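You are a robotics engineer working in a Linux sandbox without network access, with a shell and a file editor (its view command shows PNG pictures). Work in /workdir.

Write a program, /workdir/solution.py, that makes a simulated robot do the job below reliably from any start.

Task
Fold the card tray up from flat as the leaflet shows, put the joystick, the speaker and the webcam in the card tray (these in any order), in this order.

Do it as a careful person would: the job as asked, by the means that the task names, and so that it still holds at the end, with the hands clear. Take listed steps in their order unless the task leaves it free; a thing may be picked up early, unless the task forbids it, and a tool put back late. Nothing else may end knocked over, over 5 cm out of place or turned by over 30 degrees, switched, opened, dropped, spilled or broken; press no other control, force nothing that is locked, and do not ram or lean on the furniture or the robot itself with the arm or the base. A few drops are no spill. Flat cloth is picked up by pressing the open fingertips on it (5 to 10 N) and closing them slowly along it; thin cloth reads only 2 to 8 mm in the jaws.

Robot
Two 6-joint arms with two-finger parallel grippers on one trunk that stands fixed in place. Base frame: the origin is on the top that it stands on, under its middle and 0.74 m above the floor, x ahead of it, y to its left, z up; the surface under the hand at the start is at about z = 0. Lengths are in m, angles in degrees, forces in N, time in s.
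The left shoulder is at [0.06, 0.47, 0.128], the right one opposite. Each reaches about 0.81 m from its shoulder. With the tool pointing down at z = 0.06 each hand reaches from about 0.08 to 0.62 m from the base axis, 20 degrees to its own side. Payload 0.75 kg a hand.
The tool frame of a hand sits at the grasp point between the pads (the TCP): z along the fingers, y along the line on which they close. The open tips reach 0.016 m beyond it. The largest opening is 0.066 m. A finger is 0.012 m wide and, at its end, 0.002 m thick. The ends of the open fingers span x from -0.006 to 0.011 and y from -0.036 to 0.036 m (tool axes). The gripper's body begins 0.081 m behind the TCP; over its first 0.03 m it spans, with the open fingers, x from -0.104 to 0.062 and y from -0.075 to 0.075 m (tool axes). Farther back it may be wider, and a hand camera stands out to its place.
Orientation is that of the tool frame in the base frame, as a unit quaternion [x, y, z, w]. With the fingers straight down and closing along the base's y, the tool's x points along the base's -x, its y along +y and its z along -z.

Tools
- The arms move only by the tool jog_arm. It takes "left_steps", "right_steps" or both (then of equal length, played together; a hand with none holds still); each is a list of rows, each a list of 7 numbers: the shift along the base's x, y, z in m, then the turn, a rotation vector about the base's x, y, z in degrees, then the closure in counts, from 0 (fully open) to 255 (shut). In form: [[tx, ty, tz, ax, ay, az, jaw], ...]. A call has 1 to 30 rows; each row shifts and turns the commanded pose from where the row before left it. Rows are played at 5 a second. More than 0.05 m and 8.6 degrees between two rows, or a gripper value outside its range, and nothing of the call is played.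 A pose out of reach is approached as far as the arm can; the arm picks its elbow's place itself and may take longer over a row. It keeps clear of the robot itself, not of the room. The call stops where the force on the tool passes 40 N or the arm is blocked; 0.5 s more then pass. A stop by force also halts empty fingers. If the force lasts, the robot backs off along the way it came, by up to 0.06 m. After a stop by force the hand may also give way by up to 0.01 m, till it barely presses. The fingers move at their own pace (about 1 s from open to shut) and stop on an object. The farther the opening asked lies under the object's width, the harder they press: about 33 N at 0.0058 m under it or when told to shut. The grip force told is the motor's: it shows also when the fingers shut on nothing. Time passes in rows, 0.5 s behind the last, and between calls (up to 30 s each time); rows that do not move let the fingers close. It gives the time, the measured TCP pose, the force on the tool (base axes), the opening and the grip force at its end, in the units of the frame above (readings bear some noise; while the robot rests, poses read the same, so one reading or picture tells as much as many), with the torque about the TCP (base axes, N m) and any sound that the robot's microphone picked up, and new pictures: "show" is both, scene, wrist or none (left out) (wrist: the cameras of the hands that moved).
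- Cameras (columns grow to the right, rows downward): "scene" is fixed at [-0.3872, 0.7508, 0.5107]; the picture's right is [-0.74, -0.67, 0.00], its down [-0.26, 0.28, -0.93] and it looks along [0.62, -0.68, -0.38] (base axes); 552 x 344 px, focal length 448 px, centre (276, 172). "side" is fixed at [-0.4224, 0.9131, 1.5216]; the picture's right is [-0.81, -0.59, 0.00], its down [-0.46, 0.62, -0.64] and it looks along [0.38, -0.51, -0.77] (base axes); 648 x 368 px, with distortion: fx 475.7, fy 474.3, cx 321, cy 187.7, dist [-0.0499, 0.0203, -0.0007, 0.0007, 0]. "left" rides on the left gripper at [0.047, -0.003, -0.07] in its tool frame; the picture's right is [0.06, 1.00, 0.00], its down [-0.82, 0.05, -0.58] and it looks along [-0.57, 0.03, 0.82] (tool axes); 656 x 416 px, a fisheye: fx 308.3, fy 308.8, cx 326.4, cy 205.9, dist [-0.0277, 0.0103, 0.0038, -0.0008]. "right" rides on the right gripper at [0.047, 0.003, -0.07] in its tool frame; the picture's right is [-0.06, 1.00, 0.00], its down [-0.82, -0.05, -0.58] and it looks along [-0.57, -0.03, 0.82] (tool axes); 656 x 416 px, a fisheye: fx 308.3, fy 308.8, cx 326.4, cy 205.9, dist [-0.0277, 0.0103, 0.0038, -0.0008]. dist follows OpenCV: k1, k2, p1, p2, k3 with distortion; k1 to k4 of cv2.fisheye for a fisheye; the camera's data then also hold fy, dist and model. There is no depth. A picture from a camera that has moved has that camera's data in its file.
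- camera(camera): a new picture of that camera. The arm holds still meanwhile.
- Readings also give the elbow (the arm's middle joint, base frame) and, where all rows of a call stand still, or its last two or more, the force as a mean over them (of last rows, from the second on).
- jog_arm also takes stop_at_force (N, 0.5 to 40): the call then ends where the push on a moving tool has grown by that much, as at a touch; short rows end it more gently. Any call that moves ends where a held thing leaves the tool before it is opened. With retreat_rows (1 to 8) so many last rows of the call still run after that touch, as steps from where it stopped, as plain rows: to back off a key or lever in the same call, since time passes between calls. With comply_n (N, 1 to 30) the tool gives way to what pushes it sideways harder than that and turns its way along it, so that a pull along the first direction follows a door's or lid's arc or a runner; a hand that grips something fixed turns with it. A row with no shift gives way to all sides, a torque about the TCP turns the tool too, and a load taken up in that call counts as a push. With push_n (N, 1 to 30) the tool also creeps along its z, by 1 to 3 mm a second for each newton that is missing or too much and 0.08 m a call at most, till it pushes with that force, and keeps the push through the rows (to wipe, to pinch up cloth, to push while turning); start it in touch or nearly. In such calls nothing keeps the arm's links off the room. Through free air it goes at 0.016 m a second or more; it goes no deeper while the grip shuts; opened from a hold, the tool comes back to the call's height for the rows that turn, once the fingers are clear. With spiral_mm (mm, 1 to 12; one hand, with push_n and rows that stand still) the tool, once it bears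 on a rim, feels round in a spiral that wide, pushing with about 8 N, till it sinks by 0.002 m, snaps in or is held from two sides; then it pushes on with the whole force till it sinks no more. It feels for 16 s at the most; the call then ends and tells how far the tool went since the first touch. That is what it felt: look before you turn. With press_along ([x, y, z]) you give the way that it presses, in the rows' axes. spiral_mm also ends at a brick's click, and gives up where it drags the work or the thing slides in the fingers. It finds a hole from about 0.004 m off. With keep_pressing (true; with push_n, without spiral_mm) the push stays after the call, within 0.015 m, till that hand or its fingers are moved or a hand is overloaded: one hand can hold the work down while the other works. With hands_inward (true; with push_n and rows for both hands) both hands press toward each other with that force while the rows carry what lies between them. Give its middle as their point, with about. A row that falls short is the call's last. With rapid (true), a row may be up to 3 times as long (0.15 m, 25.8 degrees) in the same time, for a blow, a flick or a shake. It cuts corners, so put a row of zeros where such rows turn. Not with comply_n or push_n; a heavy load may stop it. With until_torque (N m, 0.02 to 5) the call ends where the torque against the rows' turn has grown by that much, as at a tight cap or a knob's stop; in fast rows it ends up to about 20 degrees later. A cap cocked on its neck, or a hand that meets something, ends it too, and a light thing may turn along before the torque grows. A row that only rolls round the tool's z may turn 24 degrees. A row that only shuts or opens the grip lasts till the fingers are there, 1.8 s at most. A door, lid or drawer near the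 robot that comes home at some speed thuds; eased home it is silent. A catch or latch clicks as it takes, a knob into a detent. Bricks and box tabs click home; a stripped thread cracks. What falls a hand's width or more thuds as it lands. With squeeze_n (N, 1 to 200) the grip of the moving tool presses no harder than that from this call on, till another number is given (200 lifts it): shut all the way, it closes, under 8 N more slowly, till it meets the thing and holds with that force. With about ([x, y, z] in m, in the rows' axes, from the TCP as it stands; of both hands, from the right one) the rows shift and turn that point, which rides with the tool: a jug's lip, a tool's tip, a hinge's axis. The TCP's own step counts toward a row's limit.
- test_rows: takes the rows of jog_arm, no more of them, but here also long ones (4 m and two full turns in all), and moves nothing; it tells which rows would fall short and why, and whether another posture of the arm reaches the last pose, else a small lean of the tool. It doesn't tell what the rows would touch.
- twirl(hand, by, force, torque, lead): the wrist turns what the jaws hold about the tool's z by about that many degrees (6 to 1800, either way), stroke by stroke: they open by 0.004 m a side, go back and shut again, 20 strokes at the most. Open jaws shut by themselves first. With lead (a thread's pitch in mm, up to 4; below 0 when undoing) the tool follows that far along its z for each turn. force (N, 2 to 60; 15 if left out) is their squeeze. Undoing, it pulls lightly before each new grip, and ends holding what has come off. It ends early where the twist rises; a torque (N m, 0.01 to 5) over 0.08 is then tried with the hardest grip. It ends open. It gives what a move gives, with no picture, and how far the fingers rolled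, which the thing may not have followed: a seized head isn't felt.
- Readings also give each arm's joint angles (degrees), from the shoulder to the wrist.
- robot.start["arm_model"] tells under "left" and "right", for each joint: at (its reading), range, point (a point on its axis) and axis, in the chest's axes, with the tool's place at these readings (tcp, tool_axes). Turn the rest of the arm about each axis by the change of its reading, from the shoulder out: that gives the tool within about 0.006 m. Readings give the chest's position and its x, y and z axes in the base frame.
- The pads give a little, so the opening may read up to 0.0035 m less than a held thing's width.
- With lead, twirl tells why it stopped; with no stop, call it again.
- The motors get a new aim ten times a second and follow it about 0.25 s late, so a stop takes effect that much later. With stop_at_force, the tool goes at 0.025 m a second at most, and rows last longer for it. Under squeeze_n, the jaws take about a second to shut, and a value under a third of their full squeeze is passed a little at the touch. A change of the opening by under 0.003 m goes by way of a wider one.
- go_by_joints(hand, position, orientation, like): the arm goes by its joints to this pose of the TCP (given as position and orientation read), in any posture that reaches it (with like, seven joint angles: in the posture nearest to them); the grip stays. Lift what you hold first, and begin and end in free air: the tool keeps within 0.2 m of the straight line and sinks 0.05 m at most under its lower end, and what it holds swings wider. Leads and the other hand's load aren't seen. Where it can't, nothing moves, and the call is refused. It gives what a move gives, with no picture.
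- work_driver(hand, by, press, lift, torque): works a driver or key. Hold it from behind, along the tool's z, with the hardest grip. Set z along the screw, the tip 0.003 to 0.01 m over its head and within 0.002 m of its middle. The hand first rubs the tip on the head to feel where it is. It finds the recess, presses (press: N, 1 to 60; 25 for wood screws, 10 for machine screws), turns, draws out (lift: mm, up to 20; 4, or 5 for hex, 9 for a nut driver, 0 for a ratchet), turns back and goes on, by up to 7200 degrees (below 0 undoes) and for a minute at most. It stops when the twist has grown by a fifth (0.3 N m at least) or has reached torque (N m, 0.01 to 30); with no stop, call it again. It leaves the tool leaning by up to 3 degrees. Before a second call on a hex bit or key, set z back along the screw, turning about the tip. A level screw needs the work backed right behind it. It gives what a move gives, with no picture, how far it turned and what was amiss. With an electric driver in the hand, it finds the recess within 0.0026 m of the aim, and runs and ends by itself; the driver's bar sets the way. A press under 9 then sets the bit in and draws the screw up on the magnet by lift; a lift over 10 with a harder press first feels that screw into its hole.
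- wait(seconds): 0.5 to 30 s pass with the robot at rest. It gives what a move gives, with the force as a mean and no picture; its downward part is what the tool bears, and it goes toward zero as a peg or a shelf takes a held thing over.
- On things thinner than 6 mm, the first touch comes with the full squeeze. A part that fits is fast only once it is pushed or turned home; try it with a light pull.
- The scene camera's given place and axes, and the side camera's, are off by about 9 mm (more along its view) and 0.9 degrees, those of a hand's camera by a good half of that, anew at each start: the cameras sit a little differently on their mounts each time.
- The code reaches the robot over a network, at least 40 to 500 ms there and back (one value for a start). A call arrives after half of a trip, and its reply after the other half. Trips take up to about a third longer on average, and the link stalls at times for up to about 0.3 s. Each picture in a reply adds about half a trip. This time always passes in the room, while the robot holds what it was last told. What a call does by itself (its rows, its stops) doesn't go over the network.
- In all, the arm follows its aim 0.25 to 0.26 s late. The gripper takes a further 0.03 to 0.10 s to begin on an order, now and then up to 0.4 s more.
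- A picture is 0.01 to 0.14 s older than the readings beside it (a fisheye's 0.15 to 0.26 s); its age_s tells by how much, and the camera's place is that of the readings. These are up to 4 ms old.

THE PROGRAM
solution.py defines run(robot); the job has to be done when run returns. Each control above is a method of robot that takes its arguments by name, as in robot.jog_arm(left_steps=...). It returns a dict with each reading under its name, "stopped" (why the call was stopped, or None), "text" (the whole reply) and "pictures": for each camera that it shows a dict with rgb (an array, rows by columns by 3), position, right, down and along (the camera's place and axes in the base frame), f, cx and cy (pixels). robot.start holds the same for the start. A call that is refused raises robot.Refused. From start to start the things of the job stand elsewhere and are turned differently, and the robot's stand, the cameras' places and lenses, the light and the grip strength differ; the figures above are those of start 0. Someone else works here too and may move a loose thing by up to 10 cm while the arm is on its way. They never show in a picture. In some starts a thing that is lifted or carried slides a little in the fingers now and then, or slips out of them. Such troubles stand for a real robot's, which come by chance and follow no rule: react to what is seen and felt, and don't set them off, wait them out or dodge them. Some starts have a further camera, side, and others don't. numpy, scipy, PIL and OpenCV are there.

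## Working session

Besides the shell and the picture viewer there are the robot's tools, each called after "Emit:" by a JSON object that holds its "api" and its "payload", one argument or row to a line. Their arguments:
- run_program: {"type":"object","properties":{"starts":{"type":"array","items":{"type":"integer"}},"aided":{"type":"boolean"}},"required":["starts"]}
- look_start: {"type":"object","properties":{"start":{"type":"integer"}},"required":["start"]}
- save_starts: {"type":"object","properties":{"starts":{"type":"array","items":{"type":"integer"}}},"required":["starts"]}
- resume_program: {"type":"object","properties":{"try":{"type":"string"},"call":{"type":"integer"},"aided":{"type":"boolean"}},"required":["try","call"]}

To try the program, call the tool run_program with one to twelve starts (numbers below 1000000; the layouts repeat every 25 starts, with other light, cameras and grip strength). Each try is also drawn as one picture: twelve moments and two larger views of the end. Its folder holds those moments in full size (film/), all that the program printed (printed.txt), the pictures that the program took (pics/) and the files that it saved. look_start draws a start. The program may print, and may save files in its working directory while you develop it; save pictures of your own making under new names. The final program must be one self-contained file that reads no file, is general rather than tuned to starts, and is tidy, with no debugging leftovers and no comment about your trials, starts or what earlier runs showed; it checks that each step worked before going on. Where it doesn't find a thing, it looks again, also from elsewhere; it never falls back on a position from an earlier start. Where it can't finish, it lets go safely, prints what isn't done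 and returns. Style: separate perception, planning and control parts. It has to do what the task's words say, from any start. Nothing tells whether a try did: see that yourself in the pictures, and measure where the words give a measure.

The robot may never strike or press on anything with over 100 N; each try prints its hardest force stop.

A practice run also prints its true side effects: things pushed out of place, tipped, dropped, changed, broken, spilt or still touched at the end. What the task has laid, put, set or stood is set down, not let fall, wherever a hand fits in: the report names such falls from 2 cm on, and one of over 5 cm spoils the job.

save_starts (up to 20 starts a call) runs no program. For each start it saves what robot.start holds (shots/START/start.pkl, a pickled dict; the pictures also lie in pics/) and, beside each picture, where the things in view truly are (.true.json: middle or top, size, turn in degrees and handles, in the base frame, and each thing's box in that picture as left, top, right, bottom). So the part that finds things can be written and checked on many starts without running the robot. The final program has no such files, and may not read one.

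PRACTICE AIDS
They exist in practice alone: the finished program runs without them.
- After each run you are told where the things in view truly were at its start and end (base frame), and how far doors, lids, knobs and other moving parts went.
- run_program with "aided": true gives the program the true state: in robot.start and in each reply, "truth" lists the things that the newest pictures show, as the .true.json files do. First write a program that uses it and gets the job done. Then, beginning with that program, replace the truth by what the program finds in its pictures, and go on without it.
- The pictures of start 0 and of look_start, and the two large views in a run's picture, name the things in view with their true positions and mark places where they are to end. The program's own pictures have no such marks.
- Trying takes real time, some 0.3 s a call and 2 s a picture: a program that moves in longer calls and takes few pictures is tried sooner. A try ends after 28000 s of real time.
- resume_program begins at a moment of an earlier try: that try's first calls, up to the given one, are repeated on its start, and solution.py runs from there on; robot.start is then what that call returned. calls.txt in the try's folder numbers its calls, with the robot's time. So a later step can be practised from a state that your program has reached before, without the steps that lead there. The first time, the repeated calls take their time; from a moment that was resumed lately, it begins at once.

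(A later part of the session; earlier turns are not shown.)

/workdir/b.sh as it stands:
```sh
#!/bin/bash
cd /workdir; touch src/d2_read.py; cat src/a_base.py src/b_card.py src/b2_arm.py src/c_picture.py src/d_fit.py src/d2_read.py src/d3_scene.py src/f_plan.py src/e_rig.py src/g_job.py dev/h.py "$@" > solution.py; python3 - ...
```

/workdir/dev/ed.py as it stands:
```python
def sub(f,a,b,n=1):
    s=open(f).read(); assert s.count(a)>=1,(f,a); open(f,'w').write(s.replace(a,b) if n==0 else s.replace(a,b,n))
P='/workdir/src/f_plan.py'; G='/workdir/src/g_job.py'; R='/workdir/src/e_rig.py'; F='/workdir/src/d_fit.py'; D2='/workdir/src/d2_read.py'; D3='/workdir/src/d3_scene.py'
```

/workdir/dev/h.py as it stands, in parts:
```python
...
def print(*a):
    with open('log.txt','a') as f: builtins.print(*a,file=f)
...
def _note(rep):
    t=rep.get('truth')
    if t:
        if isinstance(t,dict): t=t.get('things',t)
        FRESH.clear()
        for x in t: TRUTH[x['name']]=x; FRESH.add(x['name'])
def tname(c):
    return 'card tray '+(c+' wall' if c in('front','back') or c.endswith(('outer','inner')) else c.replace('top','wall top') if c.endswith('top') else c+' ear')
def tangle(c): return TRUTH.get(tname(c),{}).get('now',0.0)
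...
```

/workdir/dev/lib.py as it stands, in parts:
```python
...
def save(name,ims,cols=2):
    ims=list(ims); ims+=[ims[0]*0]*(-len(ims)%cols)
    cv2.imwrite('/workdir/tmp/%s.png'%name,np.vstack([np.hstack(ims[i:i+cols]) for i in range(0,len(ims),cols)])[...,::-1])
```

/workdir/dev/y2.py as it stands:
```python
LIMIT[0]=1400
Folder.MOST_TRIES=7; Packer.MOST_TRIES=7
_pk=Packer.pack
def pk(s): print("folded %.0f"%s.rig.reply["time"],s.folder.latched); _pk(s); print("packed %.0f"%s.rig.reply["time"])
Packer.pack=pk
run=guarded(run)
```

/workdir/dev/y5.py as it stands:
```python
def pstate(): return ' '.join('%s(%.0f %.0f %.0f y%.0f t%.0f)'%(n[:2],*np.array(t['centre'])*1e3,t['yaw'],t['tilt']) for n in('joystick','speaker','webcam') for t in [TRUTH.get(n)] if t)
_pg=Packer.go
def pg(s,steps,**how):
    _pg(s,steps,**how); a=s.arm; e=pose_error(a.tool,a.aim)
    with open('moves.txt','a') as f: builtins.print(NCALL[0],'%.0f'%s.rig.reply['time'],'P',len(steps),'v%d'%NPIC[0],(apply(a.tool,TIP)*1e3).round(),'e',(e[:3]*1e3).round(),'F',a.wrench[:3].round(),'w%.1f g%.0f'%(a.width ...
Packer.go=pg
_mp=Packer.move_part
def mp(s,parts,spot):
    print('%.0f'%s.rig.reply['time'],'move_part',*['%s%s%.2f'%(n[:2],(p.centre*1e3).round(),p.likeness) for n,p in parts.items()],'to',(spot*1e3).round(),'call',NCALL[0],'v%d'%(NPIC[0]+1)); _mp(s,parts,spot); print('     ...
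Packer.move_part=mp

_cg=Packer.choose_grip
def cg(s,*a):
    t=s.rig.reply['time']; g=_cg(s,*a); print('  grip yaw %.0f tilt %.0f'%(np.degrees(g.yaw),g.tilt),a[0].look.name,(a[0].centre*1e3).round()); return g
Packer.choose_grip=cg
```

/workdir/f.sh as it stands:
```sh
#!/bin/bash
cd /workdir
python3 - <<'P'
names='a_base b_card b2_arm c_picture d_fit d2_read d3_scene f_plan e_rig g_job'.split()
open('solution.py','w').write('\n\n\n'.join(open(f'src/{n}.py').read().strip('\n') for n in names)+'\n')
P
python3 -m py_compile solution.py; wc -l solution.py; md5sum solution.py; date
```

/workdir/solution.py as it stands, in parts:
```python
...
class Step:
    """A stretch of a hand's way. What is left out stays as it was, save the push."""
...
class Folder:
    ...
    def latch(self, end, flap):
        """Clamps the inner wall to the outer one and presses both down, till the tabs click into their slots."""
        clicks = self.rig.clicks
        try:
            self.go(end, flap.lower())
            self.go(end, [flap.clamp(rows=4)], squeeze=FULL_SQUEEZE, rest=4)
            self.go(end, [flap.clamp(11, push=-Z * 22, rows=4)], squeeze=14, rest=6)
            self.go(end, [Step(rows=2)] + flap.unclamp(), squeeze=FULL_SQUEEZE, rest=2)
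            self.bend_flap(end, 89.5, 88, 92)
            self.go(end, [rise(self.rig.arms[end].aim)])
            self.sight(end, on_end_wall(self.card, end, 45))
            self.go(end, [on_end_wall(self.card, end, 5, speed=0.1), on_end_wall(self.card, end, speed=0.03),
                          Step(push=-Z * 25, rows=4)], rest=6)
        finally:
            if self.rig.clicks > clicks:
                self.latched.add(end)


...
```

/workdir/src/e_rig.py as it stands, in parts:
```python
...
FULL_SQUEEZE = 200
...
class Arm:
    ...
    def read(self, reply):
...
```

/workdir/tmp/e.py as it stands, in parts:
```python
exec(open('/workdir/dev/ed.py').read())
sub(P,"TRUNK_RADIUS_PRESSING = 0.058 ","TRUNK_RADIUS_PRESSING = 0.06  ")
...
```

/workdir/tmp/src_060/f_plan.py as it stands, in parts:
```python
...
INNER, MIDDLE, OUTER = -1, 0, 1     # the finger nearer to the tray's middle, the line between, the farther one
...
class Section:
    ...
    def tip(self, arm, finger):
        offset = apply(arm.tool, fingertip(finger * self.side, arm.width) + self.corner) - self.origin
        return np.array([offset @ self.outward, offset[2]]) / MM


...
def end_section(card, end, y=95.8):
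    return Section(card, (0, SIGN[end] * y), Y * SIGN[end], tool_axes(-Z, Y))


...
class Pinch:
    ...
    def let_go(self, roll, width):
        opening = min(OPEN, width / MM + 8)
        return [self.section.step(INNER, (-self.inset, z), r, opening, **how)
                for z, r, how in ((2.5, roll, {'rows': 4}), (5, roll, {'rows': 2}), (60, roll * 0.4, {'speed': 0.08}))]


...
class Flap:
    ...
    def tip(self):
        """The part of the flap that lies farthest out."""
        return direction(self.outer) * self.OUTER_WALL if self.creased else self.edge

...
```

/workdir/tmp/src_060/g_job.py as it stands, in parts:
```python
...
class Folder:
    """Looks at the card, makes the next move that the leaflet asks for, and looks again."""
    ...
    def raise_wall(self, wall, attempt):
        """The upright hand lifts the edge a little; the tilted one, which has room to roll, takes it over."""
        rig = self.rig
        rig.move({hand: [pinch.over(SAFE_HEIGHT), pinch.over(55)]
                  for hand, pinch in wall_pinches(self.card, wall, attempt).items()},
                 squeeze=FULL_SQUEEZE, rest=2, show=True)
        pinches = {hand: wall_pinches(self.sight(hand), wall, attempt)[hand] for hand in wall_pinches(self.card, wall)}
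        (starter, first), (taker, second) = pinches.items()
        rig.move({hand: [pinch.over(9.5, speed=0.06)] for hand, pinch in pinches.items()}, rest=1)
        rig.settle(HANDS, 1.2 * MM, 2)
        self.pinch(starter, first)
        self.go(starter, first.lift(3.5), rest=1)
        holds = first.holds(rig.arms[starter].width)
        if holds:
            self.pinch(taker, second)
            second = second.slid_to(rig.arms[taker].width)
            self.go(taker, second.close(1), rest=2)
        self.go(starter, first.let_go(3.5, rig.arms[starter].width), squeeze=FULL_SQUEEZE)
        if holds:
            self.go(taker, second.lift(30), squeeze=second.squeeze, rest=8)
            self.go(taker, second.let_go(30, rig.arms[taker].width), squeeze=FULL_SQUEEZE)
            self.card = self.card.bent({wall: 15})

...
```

```bash
cd /workdir && python3 - <<'E'
from PIL import Image, ImageDraw
ns=['262_right','263_right','276_right','277_right','279_right','289_right','290_right','292_right','302_right']
W=Image.new('RGB',(3*420,3*266))
for i,n in enumerate(ns):
    im=Image.open(f'runs/061_start5564/pics/{n}.png').convert('RGB').resize((420,266)); ImageDraw.Draw(im).text((4,4),n,fill='red'); W.paste(im,(i%3*420,i//3*266))
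W.save('tmp/m5564.png')
E
cat dev/r.py
```

```text
def resumed(robot,run,place,anchor=True):
    import glob,types
    st=pickle.load(open('/workdir/shots/%d/start.pkl'%(int(run.split('start')[-1])%25),'rb'))
    rig=Rig(types.SimpleNamespace(start=st)); rig.robot=robot; rig.take(robot.start)
    for f in sorted(glob.glob('/workdir/runs/%s/v*.pkl'%run))[10:14]:
        d=pickle.load(open(f,'rb')); a=rig.arms[d['hand']]; a.offsets=d['offsets']; a.mount=d['mount']
    for a in rig.arms.values(): a.command=a.read_pose; a.aim=a.tool; a.opening=min(a.width,0.066)
    rig.move({h:[Step(pose(a.aim[:3,:3],a.aim[:3,3]+Z*0.03))] for h,a in rig.arms.items()})
    for h,a in rig.arms.items(): rig.anchor(h,a.read_pose)
    card=Card(np.array(place)*[1e-3,1e-3,1/57.3])
    j=Folder(rig,card,Room({h:a.shoulder for h,a in rig.arms.items()},planar(0.5,0,0),card)); j.card=card.bent({c:tangle(c) for c in CREASES}); j.swept=set(EARS); j.inspect()
    return j
def exact(j,end,tag):
    o,t,i=(tangle(end+' '+p) for p in('outer','top','inner')); a=j.rig.arms[end]
    tip=direction(o)*46.9+direction(o+t)*4.7+direction(o+t+i)*47.4+(0,.75)
    print(tag,'%.1f %.1f %.1f tab u %.2f z %.2f'%(o,t,i,*tip),'w %.1f g %.0f'%(a.width*1e3,a.grip),'F',a.wrench[:3].round(),'finger',end_section(j.card,end).tip(a,INNER),'ears %.0f %.0f'%(tangle(end+' front'),tangle(end+' back')))
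```

View /workdir/tmp/m5564.png

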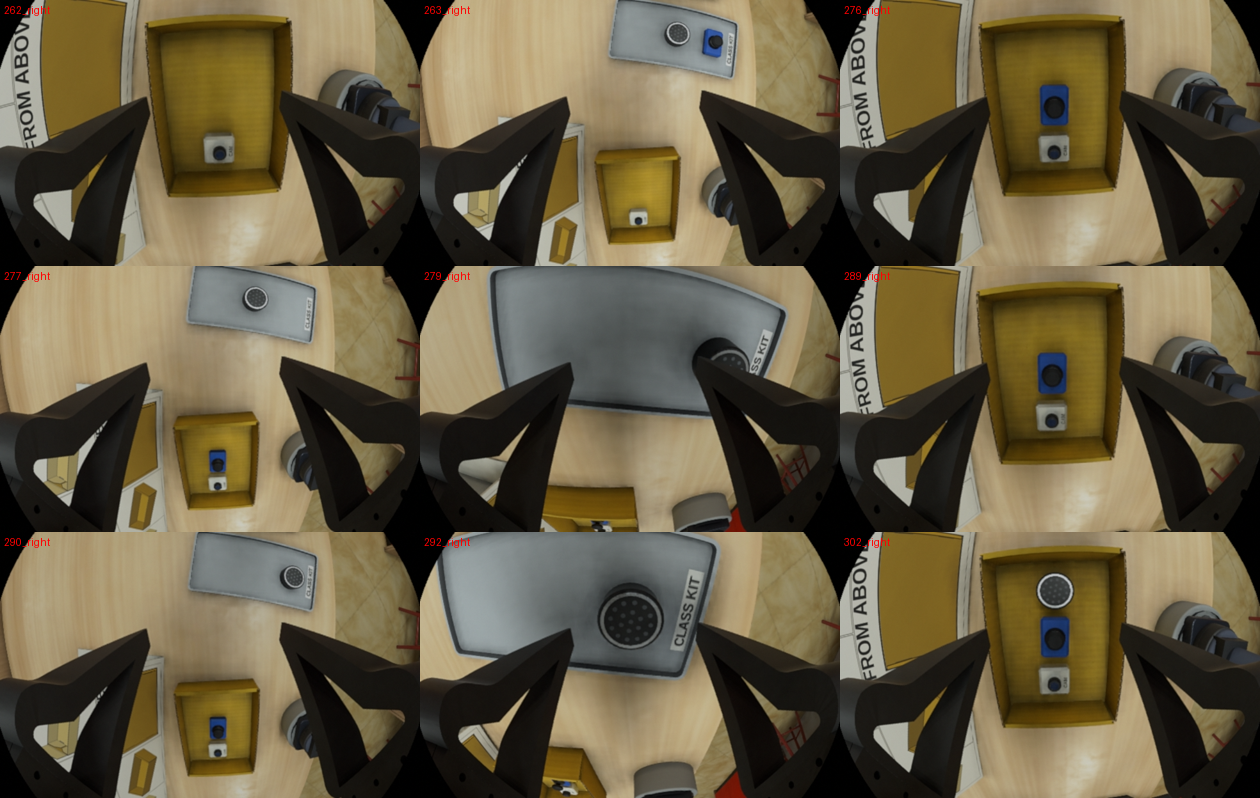

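```bash
cd /workdir && python3 - <<'E'
exec(open('dev/ed.py').read())
sub(G,"self.go(taker, second.let_go(30, rig.arms[taker].width), squeeze=FULL_SQUEEZE)","self.go(taker, second.let_go(30, rig.arms[taker].width))")
E
cat > dev/y6.py <<'E'
_latch=Folder.latch
def latch(s,end,flap):
    g=s.go; n=[0]
    def go(hand,steps,**how):
        c=s.rig.clicks; g(hand,steps,**how); n[0]+=1
        if not how.get('show'): _note(s.rig.robot.camera(camera='scene'))
        a=s.rig.arms[end]
        print('L',end[0],n[0],'clk',s.rig.clicks-c,'%.1f %.1f %.1f'%tuple(tangle(end+' '+p) for p in('outer','top','inner')),'fresh',tname(end+' top') in FRESH,'Fz %.0f'%a.wrench[2],end_section(s.card,end).tip(a,MIDDLE))
    s.go=go
    try: _latch(s,end,flap)
    finally: del s.go
Folder.latch=latch
E
./b.sh dev/y1.py dev/y5.py dev/y6.py dev/y2.py
```

```text
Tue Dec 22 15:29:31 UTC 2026
```

Emit:
{"api": "run_program", "payload": {
  "starts": [37761,250459,905580],
  "aided": true
}}

```text
start 37761: the program ran to its end; ended at 684 s after 249 calls; force stops 0; side effects: none; picture: runs/062_start37761/film.png
truly, at the start (base frame, m): card tray middle [0.161, 0.107, 0.001], turned -93.0 degrees; joystick middle [0.04, -0.258, 0.02], turned -54.0 degrees; card tray inside top [0.165, 0.107, 0.002], turned -93.0 degrees; speaker middle [0.092, -0.22, 0.014], turned -54.0 degrees; webcam middle [0.147, -0.18, 0.018], turned -54.0 degrees; folding leaflet middle [0.387, 0.1, 0.133], turned -100.0 degrees; card tray right back ear middle [0.241, -0.021, 0.001], turned to 0.0 degrees (shut 90.0, open 0.0); card tray back wall middle [0.25, 0.102, 0.001], turned to 0.0 degrees (shut 90.0, open 0.0); card tray right outer wall middle [0.153, -0.012, 0.001], turned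 to 0.0 degrees (shut 90.0, open 0.0); card tray right wall top middle [0.152, -0.038, 0.001], turned to 0.0 degrees (shut 90.0, open 0.0); card tray right inner wall middle [0.15, -0.063, 0.001], turned to 0.0 degrees (shut 90.0, open 0.0); card tray right front ear middle [0.065, -0.01, 0.001], turned to 0.0 degrees (shut 90.0, open 0.0); card tray left back ear middle [0.256, 0.224, 0.001], turned to 0.0 degrees (shut 90.0, open 0.0); card tray front wall middle [0.071, 0.112, 0.001], turned to 0.0 degrees (shut 90.0, open 0.0); card tray left outer wall middle [0.168, 0.226, 0.001], turned to 0.0 degrees (shut 90.0, open 0.0); card tray left wall top middle [0.17, 0.252, 0.001], turned to 0.0 degrees (shut 90.0, open 0.0)
truly, at the end (base frame, m): card tray middle [0.178, 0.011, 0.001], turned -90.0 degrees; joystick middle [0.177, -0.044, 0.018], turned -91.0 degrees; card tray inside top [0.182, 0.011, 0.002], turned -90.0 degrees; speaker middle [0.179, 0.01, 0.012], turned -56.0 degrees; webcam middle [0.179, 0.063, 0.016], turned -91.0 degrees; card tray left wall top middle [0.179, 0.105, 0.048], turned to 94.3 degrees (shut 90.0, open 0.0); kit parts tray middle [0.088, -0.223, 0.006], turned -54.0 degrees; card tray right wall top middle [0.178, -0.082, 0.048], turned to 91.2 degrees (shut 90.0, open 0.0); card tray left front ear middle [0.14, 0.105, 0.025], turned to 89.5 degrees (shut 90.0, open 0.0); card tray left outer wall middle [0.179, 0.107, 0.025], turned to 89.4 degrees (shut 90.0, open 0.0); card tray left inner wall middle [0.179, 0.102, 0.025], turned to 84.8 degrees (shut 90.0, open 0.0); card tray left back ear middle [0.216, 0.105, 0.024], turned to 89.6 degrees (shut 90.0, open 0.0); card tray right outer wall middle [0.178, -0.085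, 0.025], turned to 89.4 degrees (shut 90.0, open 0.0); card tray right front ear middle [0.139, -0.082, 0.025], turned to 89.5 degrees (shut 90.0, open 0.0); card tray right inner wall middle [0.178, -0.079, 0.025], turned to 87.9 degrees (shut 90.0, open 0.0); card tray right back ear middle [0.215, -0.082, 0.024], turned to 89.6 degrees (shut 90.0, open 0.0)
truly, parts that move: card tray right back ear turns from 90 (shut) to 0 (open) degrees: 0 at the start, -15.1 to 148.8 on the way, 89.6 at the end; card tray back wall turns from 90 (shut) to 0 (open) degrees: 0 at the start, 0 to 144.9 on the way, 88.9 at the end; card tray right outer wall turns from 90 (shut) to 0 (open) degrees: 0 at the start, -0.2 to 90 on the way, 89.4 at the end; card tray right wall top turns from 90 (shut) to 0 (open) degrees: 0 at the start, 0 to 100.3 on the way, 91.2 at the end; card tray right inner wall turns from 90 (shut) to 0 (open) degrees: 0 at the start, -0.1 to 106.9 on the way, 87.9 at the end; card tray right front ear turns from 90 (shut) to 0 (open) degrees: 0 at the start, -19.8 to 147.7 on the way, 89.5 at the end; card tray left back ear turns from 90 (shut) to 0 (open) degrees: 0 at the start, -15.1 to 148.1 on the way, 89.6 at the end; card tray front wall turns from 90 (shut) to 0 (open) degrees: 0 at the start, 0 to 146 on the way, 86 at the end

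start 250459: the program ran to its end; ended at 723 s after 247 calls; force stops 0; side effects: none; picture: runs/062_start250459/film.png
truly, at the start (base frame, m): card tray middle [0.166, 0.108, 0.001], turned -95.0 degrees; joystick middle [0.194, -0.291, 0.02], turned 31.0 degrees; card tray inside top [0.17, 0.108, 0.002], turned -95.0 degrees; speaker middle [0.161, -0.236, 0.014], turned 31.0 degrees; webcam middle [0.126, -0.178, 0.018], turned 31.0 degrees; folding leaflet middle [0.406, -0.015, 0.133], turned -96.0 degrees; card tray right back ear middle [0.244, -0.021, 0.001], turned to 0.0 degrees (shut 90.0, open 0.0); card tray back wall middle [0.255, 0.101, 0.001], turned to 0.0 degrees (shut 90.0, open 0.0); card tray right outer wall middle [0.156, -0.011, 0.001], turned to 0.0 degrees (shut 90.0, open 0.0); card tray right wall top middle [0.154, -0.037, 0.001], turned to 0.0 degrees (shut 90.0, open 0.0); card tray left back ear middle [0.264, 0.223, 0.001], turned to 0.0 degrees (shut 90.0, open 0.0); card tray right inner wall middle [0.152, -0.062, 0.001], turned to 0.0 degrees (shut 90.0, open 0.0); kit parts tray middle [0.163, -0.24, 0.006], turned 31.0 degrees; card tray left outer wall middle [0.176, 0.227, 0.001], turned to 0.0 degrees (shut 90.0, open 0.0); card tray left wall top middle [0.178, 0.253, 0.001], turned to 0.0 degrees (shut 90.0, open 0.0); card tray right front ear middle [0.068, -0.007, 0.001], turned to 0.0 degrees (shut 90.0, open 0.0)
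truly, at the end (base frame, m): card tray middle [0.178, 0.009, 0.001], turned -90.0 degrees; joystick middle [0.177, -0.045, 0.018], turned 91.0 degrees; card tray inside top [0.182, 0.009, 0.002], turned -90.0 degrees; speaker middle [0.178, 0.01, 0.012], turned 33.0 degrees; webcam middle [0.179, 0.062, 0.016], turned 1.0 degrees; kit parts tray middle [0.163, -0.24, 0.006], turned 31.0 degrees; card tray left wall top middle [0.177, 0.102, 0.048], turned to 90.0 degrees (shut 90.0, open 0.0); card tray right wall top middle [0.178, -0.085, 0.048], turned to 93.3 degrees (shut 90.0, open 0.0); card tray left outer wall middle [0.177, 0.105, 0.025], turned to 89.4 degrees (shut 90.0, open 0.0); card tray left front ear middle [0.139, 0.102, 0.025], turned to 89.5 degrees (shut 90.0, open 0.0); card tray left inner wall middle [0.177, 0.099, 0.025], turned to 89.1 degrees (shut 90.0, open 0.0); card tray left back ear middle [0.215, 0.102, 0.024], turned to 89.6 degrees (shut 90.0, open 0.0); card tray right outer wall middle [0.178, -0.088, 0.025], turned to 89.4 degrees (shut 90.0, open 0.0); card tray right front ear middle [0.14, -0.085, 0.025], turned to 89.5 degrees (shut 90.0, open 0.0); card tray right inner wall middle [0.178, -0.082, 0.025], turned to 85.8 degrees (shut 90.0, open 0.0); card tray right back ear middle [0.216, -0.085, 0.024], turned to 89.6 degrees (shut 90.0, open 0.0)
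truly, parts that move: card tray right back ear turns from 90 (shut) to 0 (open) degrees: 0 at the start, -21.1 to 144 on the way, 89.6 at the end; card tray back wall turns from 90 (shut) to 0 (open) degrees: 0 at the start, 0 to 146.6 on the way, 88.8 at the end; card tray right outer wall turns from 90 (shut) to 0 (open) degrees: 0 at the start, -0.2 to 90.5 on the way, 89.4 at the end; card tray right wall top turns from 90 (shut) to 0 (open) degrees: 0 at the start, 0 to 94.6 on the way, 93.3 at the end; card tray left back ear turns from 90 (shut) to 0 (open) degrees: 0 at the start, -21.1 to 144.2 on the way, 89.6 at the end; card tray right inner wall turns from 90 (shut) to 0 (open) degrees: 0 at the start, 0 to 106.3 on the way, 85.8 at the end; card tray left outer wall turns from 90 (shut) to 0 (open) degrees: 0 at the start, -0.2 to 89.8 on the way, 89.4 at the end; card tray left wall top turns from 90 (shut) to 0 (open) degrees: 0 at the start, 0 to 100.8 on the way, 90 at the end

start 905580: the program ran to its end; ended at 682 s after 253 calls; force stops 0; side effects: none; picture: runs/062_start905580/film.png
truly, at the start (base frame, m): card tray middle [0.165, 0.062, 0.001], turned -90.0 degrees; joystick middle [0.184, -0.221, 0.02], turned 136.0 degrees; card tray inside top [0.169, 0.062, 0.002], turned -90.0 degrees; speaker middle [0.139, -0.267, 0.014], turned 136.0 degrees; webcam middle [0.092, -0.316, 0.018], turned 136.0 degrees; purple plug middle [0.536, 0.501, 0.007], turned 90.0 degrees; purple plug middle [0.536, 0.559, 0.007], turned 90.0 degrees; yellow plug middle [0.538, 0.617, 0.007], turned 90.0 degrees; purple lead middle [0.648, 0.53, 0.003]; white plug middle [0.536, 0.733, 0.007], turned 90.0 degrees; yellow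 lead middle [0.648, 0.646, 0.003]; card tray left back ear middle [0.253, 0.184, 0.001], turned to 0.0 degrees (shut 90.0, open 0.0); wiring chart middle [0.286, 0.82, 0.133], turned 90.0 degrees; card tray left inner wall middle [0.165, 0.233, 0.001], turned to 0.0 degrees (shut 90.0, open 0.0); white plug middle [0.536, 0.791, 0.007], turned 90.0 degrees; folding leaflet middle [0.425, 0.086, 0.133], turned -97.0 degrees
truly, at the end (base frame, m): card tray middle [0.181, 0.007, 0.001], turned -89.0 degrees; joystick middle [0.178, 0.058, 0.018], turned 92.0 degrees; card tray inside top [0.185, 0.007, 0.002], turned -89.0 degrees; speaker middle [0.178, -0.046, 0.012], turned 136.0 degrees; webcam middle [0.179, 0.001, 0.016], turned -179.0 degrees; kit parts tray middle [0.143, -0.265, 0.006], turned 136.0 degrees; card tray left wall top middle [0.18, 0.101, 0.048], turned to 89.4 degrees (shut 90.0, open 0.0); card tray right wall top middle [0.182, -0.086, 0.048], turned to 89.9 degrees (shut 90.0, open 0.0); card tray left outer wall middle [0.18, 0.103, 0.025], turned to 89.4 degrees (shut 90.0, open 0.0); card tray left front ear middle [0.142, 0.101, 0.025], turned to 89.5 degrees (shut 90.0, open 0.0); card tray left inner wall middle [0.18, 0.098, 0.025], turned to 89.7 degrees (shut 90.0, open 0.0); card tray left back ear middle [0.218, 0.101, 0.025], turned to 89.5 degrees (shut 90.0, open 0.0); card tray right front ear middle [0.144, -0.087, 0.025], turned to 89.5 degrees (shut 90.0, open 0.0); card tray right outer wall middle [0.182, -0.089, 0.025], turned to 89.4 degrees (shut 90.0, open 0.0); card tray right inner wall middle [0.182, -0.084, 0.025], turned to 89.2 degrees (shut 90.0, open 0.0); card tray right back ear middle [0.22, -0.086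, 0.025], turned to 89.5 degrees (shut 90.0, open 0.0)
truly, parts that move: card tray left back ear turns from 90 (shut) to 0 (open) degrees: 0 at the start, -12.5 to 147.3 on the way, 89.5 at the end; card tray left inner wall turns from 90 (shut) to 0 (open) degrees: 0 at the start, 0 to 106.6 on the way, 89.7 at the end; card tray left wall top turns from 90 (shut) to 0 (open) degrees: 0 at the start, 0 to 100 on the way, 89.4 at the end; card tray left outer wall turns from 90 (shut) to 0 (open) degrees: 0 at the start, -0.2 to 90.6 on the way, 89.4 at the end; card tray left front ear turns from 90 (shut) to 0 (open) degrees: 0 at the start, -22.8 to 143.4 on the way, 89.5 at the end; card tray right inner wall turns from 90 (shut) to 0 (open) degrees: 0 at the start, -0.1 to 106.1 on the way, 89.2 at the end; card tray right wall top turns from 90 (shut) to 0 (open) degrees: 0 at the start, -0.1 to 100.7 on the way, 89.9 at the end; card tray right outer wall turns from 90 (shut) to 0 (open) degrees: 0 at the start, -0.2 to 89.9 on the way, 89.4 at the end
```

```bash
cd /workdir && cp tmp/final_061.py solution.py; for d in runs/062*; do echo == $d; grep -E '^L |stopped' $d/log.txt | sed 's/fresh //' | cut -c1-90; done
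```

```text
== runs/062_start250459
L r 1 clk 0 88.6 89.5 68.6 True Fz 1 [-9.  13.5]
L r 2 clk 0 89.7 74.1 106.3 True Fz -2 [-3.9 13.4]
L r 3 clk 2 89.5 88.3 92.3 True Fz 21 [-3.  12.1]
L r 4 clk 0 89.4 86.8 92.3 True Fz 0 [-5.  10.2]
L r 5 clk 0 89.4 86.8 92.3 True Fz -5 [ -7.4 114.3]
L r 6 clk 0 89.4 86.8 92.3 True Fz 3 [-6.5 92.7]
L r 7 clk 0 90.5 94.6 85.9 True Fz 26 [-8.1 49.2]
L l 1 clk 0 89.0 100.8 55.0 True Fz 2 [-9.2 15.7]
L l 2 clk 0 89.7 73.8 106.6 True Fz 0 [-5.8 15.9]
L l 3 clk 2 89.5 88.3 92.3 True Fz 24 [-5.6 13.9]
L l 4 clk 0 89.4 87.5 92.3 True Fz -0 [-4.2 10.9]
L l 5 clk 0 89.4 87.5 92.3 True Fz -5 [ -1.6 116.3]
L l 6 clk 0 89.4 87.5 92.3 True Fz 4 [-5.  94.2]
L l 7 clk 0 89.7 91.3 89.2 True Fz 24 [-5.4 48.5]
== runs/062_start37761
L r 1 clk 0 89.0 100.3 59.8 True Fz 1 [-7.7 12.5]
L r 2 clk 0 89.7 73.4 106.9 True Fz -2 [-2.4 13.7]
L r 3 clk 2 90.0 89.4 91.2 True Fz 22 [-1.5 11.1]
L r 4 clk 0 89.4 88.0 91.2 True Fz -1 [-2.6  9. ]
L r 5 clk 0 89.4 88.0 91.2 True Fz -5 [ -2.2 116.4]
L r 6 clk 0 89.4 88.0 91.2 True Fz 0 [-4.  92.3]
L r 7 clk 0 89.4 92.4 88.2 True Fz 25 [-3.9 49.9]
L l 1 clk 0 89.1 100.6 60.0 True Fz 1 [-9.8 10.6]
L l 2 clk 0 89.7 74.7 105.7 True Fz -1 [-5.2 11.3]
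L l 3 clk 2 89.5 88.2 92.4 True Fz 23 [-5.  10.2]
L l 4 clk 0 89.4 87.7 92.2 True Fz 0 [-5.7  8.1]
L l 5 clk 0 89.4 87.7 92.2 True Fz -5 [ -7.5 112.9]
L l 6 clk 0 89.4 87.7 92.2 True Fz 2 [-9.7 91.2]
L l 7 clk 0 90.5 95.7 84.8 True Fz 28 [-9.  48.2]
== runs/062_start905580
L r 1 clk 0 89.0 100.7 55.6 True Fz 2 [-8.8 14.6]
L r 2 clk 0 89.7 74.3 106.1 True Fz -1 [-3.4 14.1]
L r 3 clk 2 89.7 88.2 92.4 True Fz 18 [-3.5  7.1]
L r 4 clk 0 89.4 87.0 92.2 True Fz -0 [-2.9  8. ]
L r 5 clk 0 89.4 87.0 92.2 True Fz -3 [ -5.8 117.4]
L r 6 clk 0 89.4 87.0 92.2 True Fz 2 [-4.9 92.7]
L r 7 clk 0 89.6 91.4 89.2 True Fz 24 [-4.5 48.7]
L l 1 clk 0 89.0 100.0 59.2 True Fz 1 [-8.7 15.1]
L l 2 clk 0 89.7 73.7 106.6 True Fz 1 [-3.8 14.4]
L l 3 clk 2 89.5 89.1 91.5 True Fz 20 [-3.5 10.1]
L l 4 clk 0 89.4 87.7 91.5 True Fz 2 [-4.5  9.1]
L l 5 clk 0 89.4 87.7 91.5 True Fz -4 [ -3.7 115.1]
L l 6 clk 0 89.4 87.7 91.5 True Fz 3 [-5. 93.]
L l 7 clk 0 90.6 90.8 89.8 True Fz 33 [-5.8 49.4]
```

```bash
cd /workdir && python3 - <<'E'
exec(open('dev/ed.py').read())
sub(G,"Step(push=-Z * 25, rows=4)","Step(push=-Z * 20, rows=4)")
E
./f.sh; diff tmp/final_061.py solution.py; cp solution.py tmp/final_063.py
```

```text
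2049 solution.py
87b3bef4ec61b63c96a7e828517ff381  solution.py
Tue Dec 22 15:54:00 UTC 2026
1771c1771
<             self.go(taker, second.let_go(30, rig.arms[taker].width), squeeze=FULL_SQUEEZE)
---
>             self.go(taker, second.let_go(30, rig.arms[taker].width))
1877c1877
<                           Step(push=-Z * 25, rows=4)], rest=6)
---
>                           Step(push=-Z * 20, rows=4)], rest=6)
```

Emit:
{"api": "run_program", "payload": {
  "starts": [400019,31420,866671,270023,59918,712311,150005,333310,920003,44401,605513,180022]
}}

```text
start 400019: the program ran to its end; ended at 648 s after 223 calls; force stops 0; side effects: none; picture: runs/063_start400019/film.png
truly, at the start (base frame, m): card tray middle [0.132, 0.073, 0.001], turned -89.0 degrees; joystick middle [0.251, -0.318, 0.02], turned 61.0 degrees; card tray inside top [0.136, 0.073, 0.002], turned -89.0 degrees; speaker middle [0.195, -0.287, 0.014], turned 61.0 degrees; webcam middle [0.135, -0.255, 0.018], turned 61.0 degrees; folding leaflet middle [0.407, 0.086, 0.133], turned -80.0 degrees; card tray right back ear middle [0.221, -0.049, 0.001], turned to 0.0 degrees (shut 90.0, open 0.0); card tray back wall middle [0.222, 0.074, 0.001], turned to 0.0 degrees (shut 90.0, open 0.0); card tray right outer wall middle [0.133, -0.047, 0.001], turned to 0.0 degrees (shut 90.0, open 0.0); card tray right wall top middle [0.133, -0.073, 0.001], turned to 0.0 degrees (shut 90.0, open 0.0); card tray right inner wall middle [0.134, -0.098, 0.001], turned to 0.0 degrees (shut 90.0, open 0.0); card tray left back ear middle [0.219, 0.196, 0.001], turned to 0.0 degrees (shut 90.0, open 0.0); kit parts tray middle [0.198, -0.289, 0.006], turned 61.0 degrees; card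 tray right front ear middle [0.045, -0.051, 0.001], turned to 0.0 degrees (shut 90.0, open 0.0); card tray left outer wall middle [0.131, 0.192, 0.001], turned to 0.0 degrees (shut 90.0, open 0.0); card tray front wall middle [0.043, 0.072, 0.001], turned to 0.0 degrees (shut 90.0, open 0.0)
truly, at the end (base frame, m): card tray middle [0.175, 0.009, 0.001], turned -89.0 degrees; joystick middle [0.174, 0.06, 0.018], turned 91.0 degrees; card tray inside top [0.179, 0.009, 0.002], turned -89.0 degrees; speaker middle [0.176, 0.001, 0.012], turned 61.0 degrees; webcam middle [0.177, -0.042, 0.016], turned 92.0 degrees; card tray left wall top middle [0.173, 0.103, 0.048], turned to 94.7 degrees (shut 90.0, open 0.0); kit parts tray middle [0.198, -0.289, 0.006], turned 61.0 degrees; card tray right wall top middle [0.177, -0.084, 0.048], turned to 89.5 degrees (shut 90.0, open 0.0); card tray left outer wall middle [0.173, 0.105, 0.025], turned to 89.4 degrees (shut 90.0, open 0.0); card tray left front ear middle [0.135, 0.102, 0.025], turned to 89.5 degrees (shut 90.0, open 0.0); card tray left inner wall middle [0.173, 0.1, 0.025], turned to 84.4 degrees (shut 90.0, open 0.0); card tray left back ear middle [0.211, 0.104, 0.024], turned to 89.6 degrees (shut 90.0, open 0.0); card tray right outer wall middle [0.178, -0.087, 0.025], turned to 89.4 degrees (shut 90.0, open 0.0); card tray right front ear middle [0.139, -0.085, 0.025], turned to 89.5 degrees (shut 90.0, open 0.0); card tray right inner wall middle [0.177, -0.081, 0.025], turned to 89.7 degrees (shut 90.0, open 0.0); card tray right back ear middle [0.215, -0.083, 0.024], turned to 89.6 degrees (shut 90.0, open 0.0)
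truly, parts that move: card tray right back ear turns from 90 (shut) to 0 (open) degrees: 0 at the start, -16.4 to 150.6 on the way, 89.6 at the end; card tray back wall turns from 90 (shut) to 0 (open) degrees: 0 at the start, 0 to 145.1 on the way, 88.4 at the end; card tray right outer wall turns from 90 (shut) to 0 (open) degrees: 0 at the start, -2.1 to 90.5 on the way, 89.4 at the end; card tray right wall top turns from 90 (shut) to 0 (open) degrees: 0 at the start, -4.3 to 97.2 on the way, 89.5 at the end; card tray right inner wall turns from 90 (shut) to 0 (open) degrees: 0 at the start, 0 to 106.2 on the way, 89.7 at the end; card tray left back ear turns from 90 (shut) to 0 (open) degrees: 0 at the start, -16.4 to 141.9 on the way, 89.6 at the end; card tray right front ear turns from 90 (shut) to 0 (open) degrees: 0 at the start, -17.5 to 146.8 on the way, 89.5 at the end; card tray left outer wall turns from 90 (shut) to 0 (open) degrees: 0 at the start, -0.2 to 90 on the way, 89.4 at the end

start 31420: the program ran to its end; ended at 625 s after 229 calls; force stops 0; side effects: none; picture: runs/063_start31420/film.png
truly, at the start (base frame, m): card tray middle [0.184, 0.081, 0.001], turned -95.0 degrees; joystick middle [0.078, -0.258, 0.02], turned -57.0 degrees; card tray inside top [0.188, 0.08, 0.002], turned -95.0 degrees; speaker middle [0.131, -0.222, 0.014], turned -57.0 degrees; webcam middle [0.188, -0.185, 0.018], turned -57.0 degrees; card tray right back ear middle [0.262, -0.048, 0.001], turned to 0.0 degrees (shut 90.0, open 0.0); folding leaflet middle [0.417, 0.102, 0.133], turned -82.0 degrees; card tray back wall middle [0.273, 0.074, 0.001], turned to 0.0 degrees (shut 90.0, open 0.0); card tray right outer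 wall middle [0.174, -0.038, 0.001], turned to 0.0 degrees (shut 90.0, open 0.0); card tray right wall top middle [0.172, -0.064, 0.001], turned to 0.0 degrees (shut 90.0, open 0.0); card tray right inner wall middle [0.17, -0.089, 0.001], turned to 0.0 degrees (shut 90.0, open 0.0); card tray right front ear middle [0.086, -0.034, 0.001], turned to 0.0 degrees (shut 90.0, open 0.0); card tray left back ear middle [0.281, 0.196, 0.001], turned to 0.0 degrees (shut 90.0, open 0.0); card tray front wall middle [0.094, 0.088, 0.001], turned to 0.0 degrees (shut 90.0, open 0.0); card tray left outer wall middle [0.193, 0.2, 0.001], turned to 0.0 degrees (shut 90.0, open 0.0); kit parts tray middle [0.128, -0.225, 0.006], turned -57.0 degrees
truly, at the end (base frame, m): card tray middle [0.186, 0.01, 0.001], turned -89.0 degrees; joystick middle [0.188, -0.045, 0.018], turned -87.0 degrees; card tray inside top [0.19, 0.01, 0.002], turned -89.0 degrees; speaker middle [0.189, 0.008, 0.012], turned -55.0 degrees; webcam middle [0.187, 0.063, 0.016], turned -93.0 degrees; kit parts tray middle [0.128, -0.225, 0.006], turned -57.0 degrees; card tray left wall top middle [0.183, 0.104, 0.048], turned to 88.9 degrees (shut 90.0, open 0.0); card tray right wall top middle [0.188, -0.084, 0.048], turned to 88.8 degrees (shut 90.0, open 0.0); card tray left front ear middle [0.145, 0.103, 0.025], turned to 89.5 degrees (shut 90.0, open 0.0); card tray left outer wall middle [0.183, 0.106, 0.025], turned to 89.4 degrees (shut 90.0, open 0.0); card tray left inner wall middle [0.184, 0.101, 0.025], turned to 90.2 degrees (shut 90.0, open 0.0); card tray right front ear middle [0.149, -0.085, 0.025], turned to 89.5 degrees (shut 90.0, open 0.0); card tray right outer wall middle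 [0.188, -0.086, 0.025], turned to 89.4 degrees (shut 90.0, open 0.0); card tray left back ear middle [0.222, 0.104, 0.025], turned to 89.5 degrees (shut 90.0, open 0.0); card tray right inner wall middle [0.188, -0.081, 0.025], turned to 90.4 degrees (shut 90.0, open 0.0); card tray right back ear middle [0.226, -0.083, 0.025], turned to 89.5 degrees (shut 90.0, open 0.0)
truly, parts that move: card tray right back ear turns from 90 (shut) to 0 (open) degrees: 0 at the start, -13.8 to 146.4 on the way, 89.5 at the end; card tray back wall turns from 90 (shut) to 0 (open) degrees: 0 at the start, 0 to 144.2 on the way, 87.1 at the end; card tray right outer wall turns from 90 (shut) to 0 (open) degrees: 0 at the start, -0.2 to 90.1 on the way, 89.4 at the end; card tray right wall top turns from 90 (shut) to 0 (open) degrees: 0 at the start, 0 to 100.3 on the way, 88.8 at the end; card tray right inner wall turns from 90 (shut) to 0 (open) degrees: 0 at the start, 0 to 106.7 on the way, 90.4 at the end; card tray right front ear turns from 90 (shut) to 0 (open) degrees: 0 at the start, -17.6 to 146.3 on the way, 89.5 at the end; card tray left back ear turns from 90 (shut) to 0 (open) degrees: 0 at the start, -13.8 to 144.2 on the way, 89.5 at the end; card tray front wall turns from 90 (shut) to 0 (open) degrees: 0 at the start, 0 to 145.3 on the way, 85.9 at the end

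start 866671: the program ran to its end; ended at 648 s after 235 calls; force stops 0; side effects: none; picture: runs/063_start866671/film.png
truly, at the start (base frame, m): card tray middle [0.147, 0.096, 0.001], turned -87.0 degrees; joystick middle [0.029, -0.226, 0.02], turned -109.0 degrees; card tray inside top [0.151, 0.096, 0.002], turned -87.0 degrees; speaker middle [0.09, -0.247, 0.014], turned -109.0 degrees; webcam middle [0.154, -0.27, 0.018], turned -109.0 degrees; folding leaflet middle [0.389, 0.022, 0.133], turned -89.0 degrees; card tray right back ear middle [0.241, -0.022, 0.001], turned to 0.0 degrees (shut 90.0, open 0.0); card tray back wall middle [0.237, 0.1, 0.001], turned to 0.0 degrees (shut 90.0, open 0.0); card tray right outer wall middle [0.153, -0.023, 0.001], turned to 0.0 degrees (shut 90.0, open 0.0); card tray right wall top middle [0.154, -0.049, 0.001], turned to 0.0 degrees (shut 90.0, open 0.0); card tray right inner wall middle [0.156, -0.075, 0.001], turned to 0.0 degrees (shut 90.0, open 0.0); card tray right front ear middle [0.065, -0.031, 0.001], turned to 0.0 degrees (shut 90.0, open 0.0); card tray left back ear middle [0.229, 0.222, 0.001], turned to 0.0 degrees (shut 90.0, open 0.0); card tray front wall middle [0.058, 0.092, 0.001], turned to 0.0 degrees (shut 90.0, open 0.0); card tray left outer wall middle [0.142, 0.215, 0.001], turned to 0.0 degrees (shut 90.0, open 0.0); card tray left wall top middle [0.14, 0.241, 0.001], turned to 0.0 degrees (shut 90.0, open 0.0)
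truly, at the end (base frame, m): card tray middle [0.175, 0.011, 0.001], turned -90.0 degrees; joystick middle [0.171, 0.063, 0.018], turned -89.0 degrees; card tray inside top [0.179, 0.011, 0.002], turned -90.0 degrees; speaker middle [0.175, -0.042, 0.012], turned -109.0 degrees; webcam middle [0.176, 0.008, 0.016], turned -88.0 degrees; card tray left wall top middle [0.175, 0.104, 0.048], turned to 88.9 degrees (shut 90.0, open 0.0); kit parts tray middle [0.086, -0.246, 0.006], turned -109.0 degrees; card tray right wall top middle [0.176, -0.083, 0.048], turned to 88.2 degrees (shut 90.0, open 0.0); card tray left outer wall middle [0.175, 0.107, 0.025], turned to 89.4 degrees (shut 90.0, open 0.0); card tray left front ear middle [0.136, 0.104, 0.025], turned to 89.5 degrees (shut 90.0, open 0.0); card tray left inner wall middle [0.175, 0.102, 0.025], turned to 90.2 degrees (shut 90.0, open 0.0); card tray left back ear middle [0.212, 0.105, 0.024], turned to 89.6 degrees (shut 90.0, open 0.0); card tray right outer wall middle [0.176, -0.085, 0.025], turned to 89.4 degrees (shut 90.0, open 0.0); card tray right front ear middle [0.138, -0.083, 0.025], turned to 89.5 degrees (shut 90.0, open 0.0); card tray right inner wall middle [0.176, -0.08, 0.025], turned to 91.0 degrees (shut 90.0, open 0.0); card tray right back ear middle [0.214, -0.083, 0.024], turned to 89.6 degrees (shut 90.0, open 0.0)
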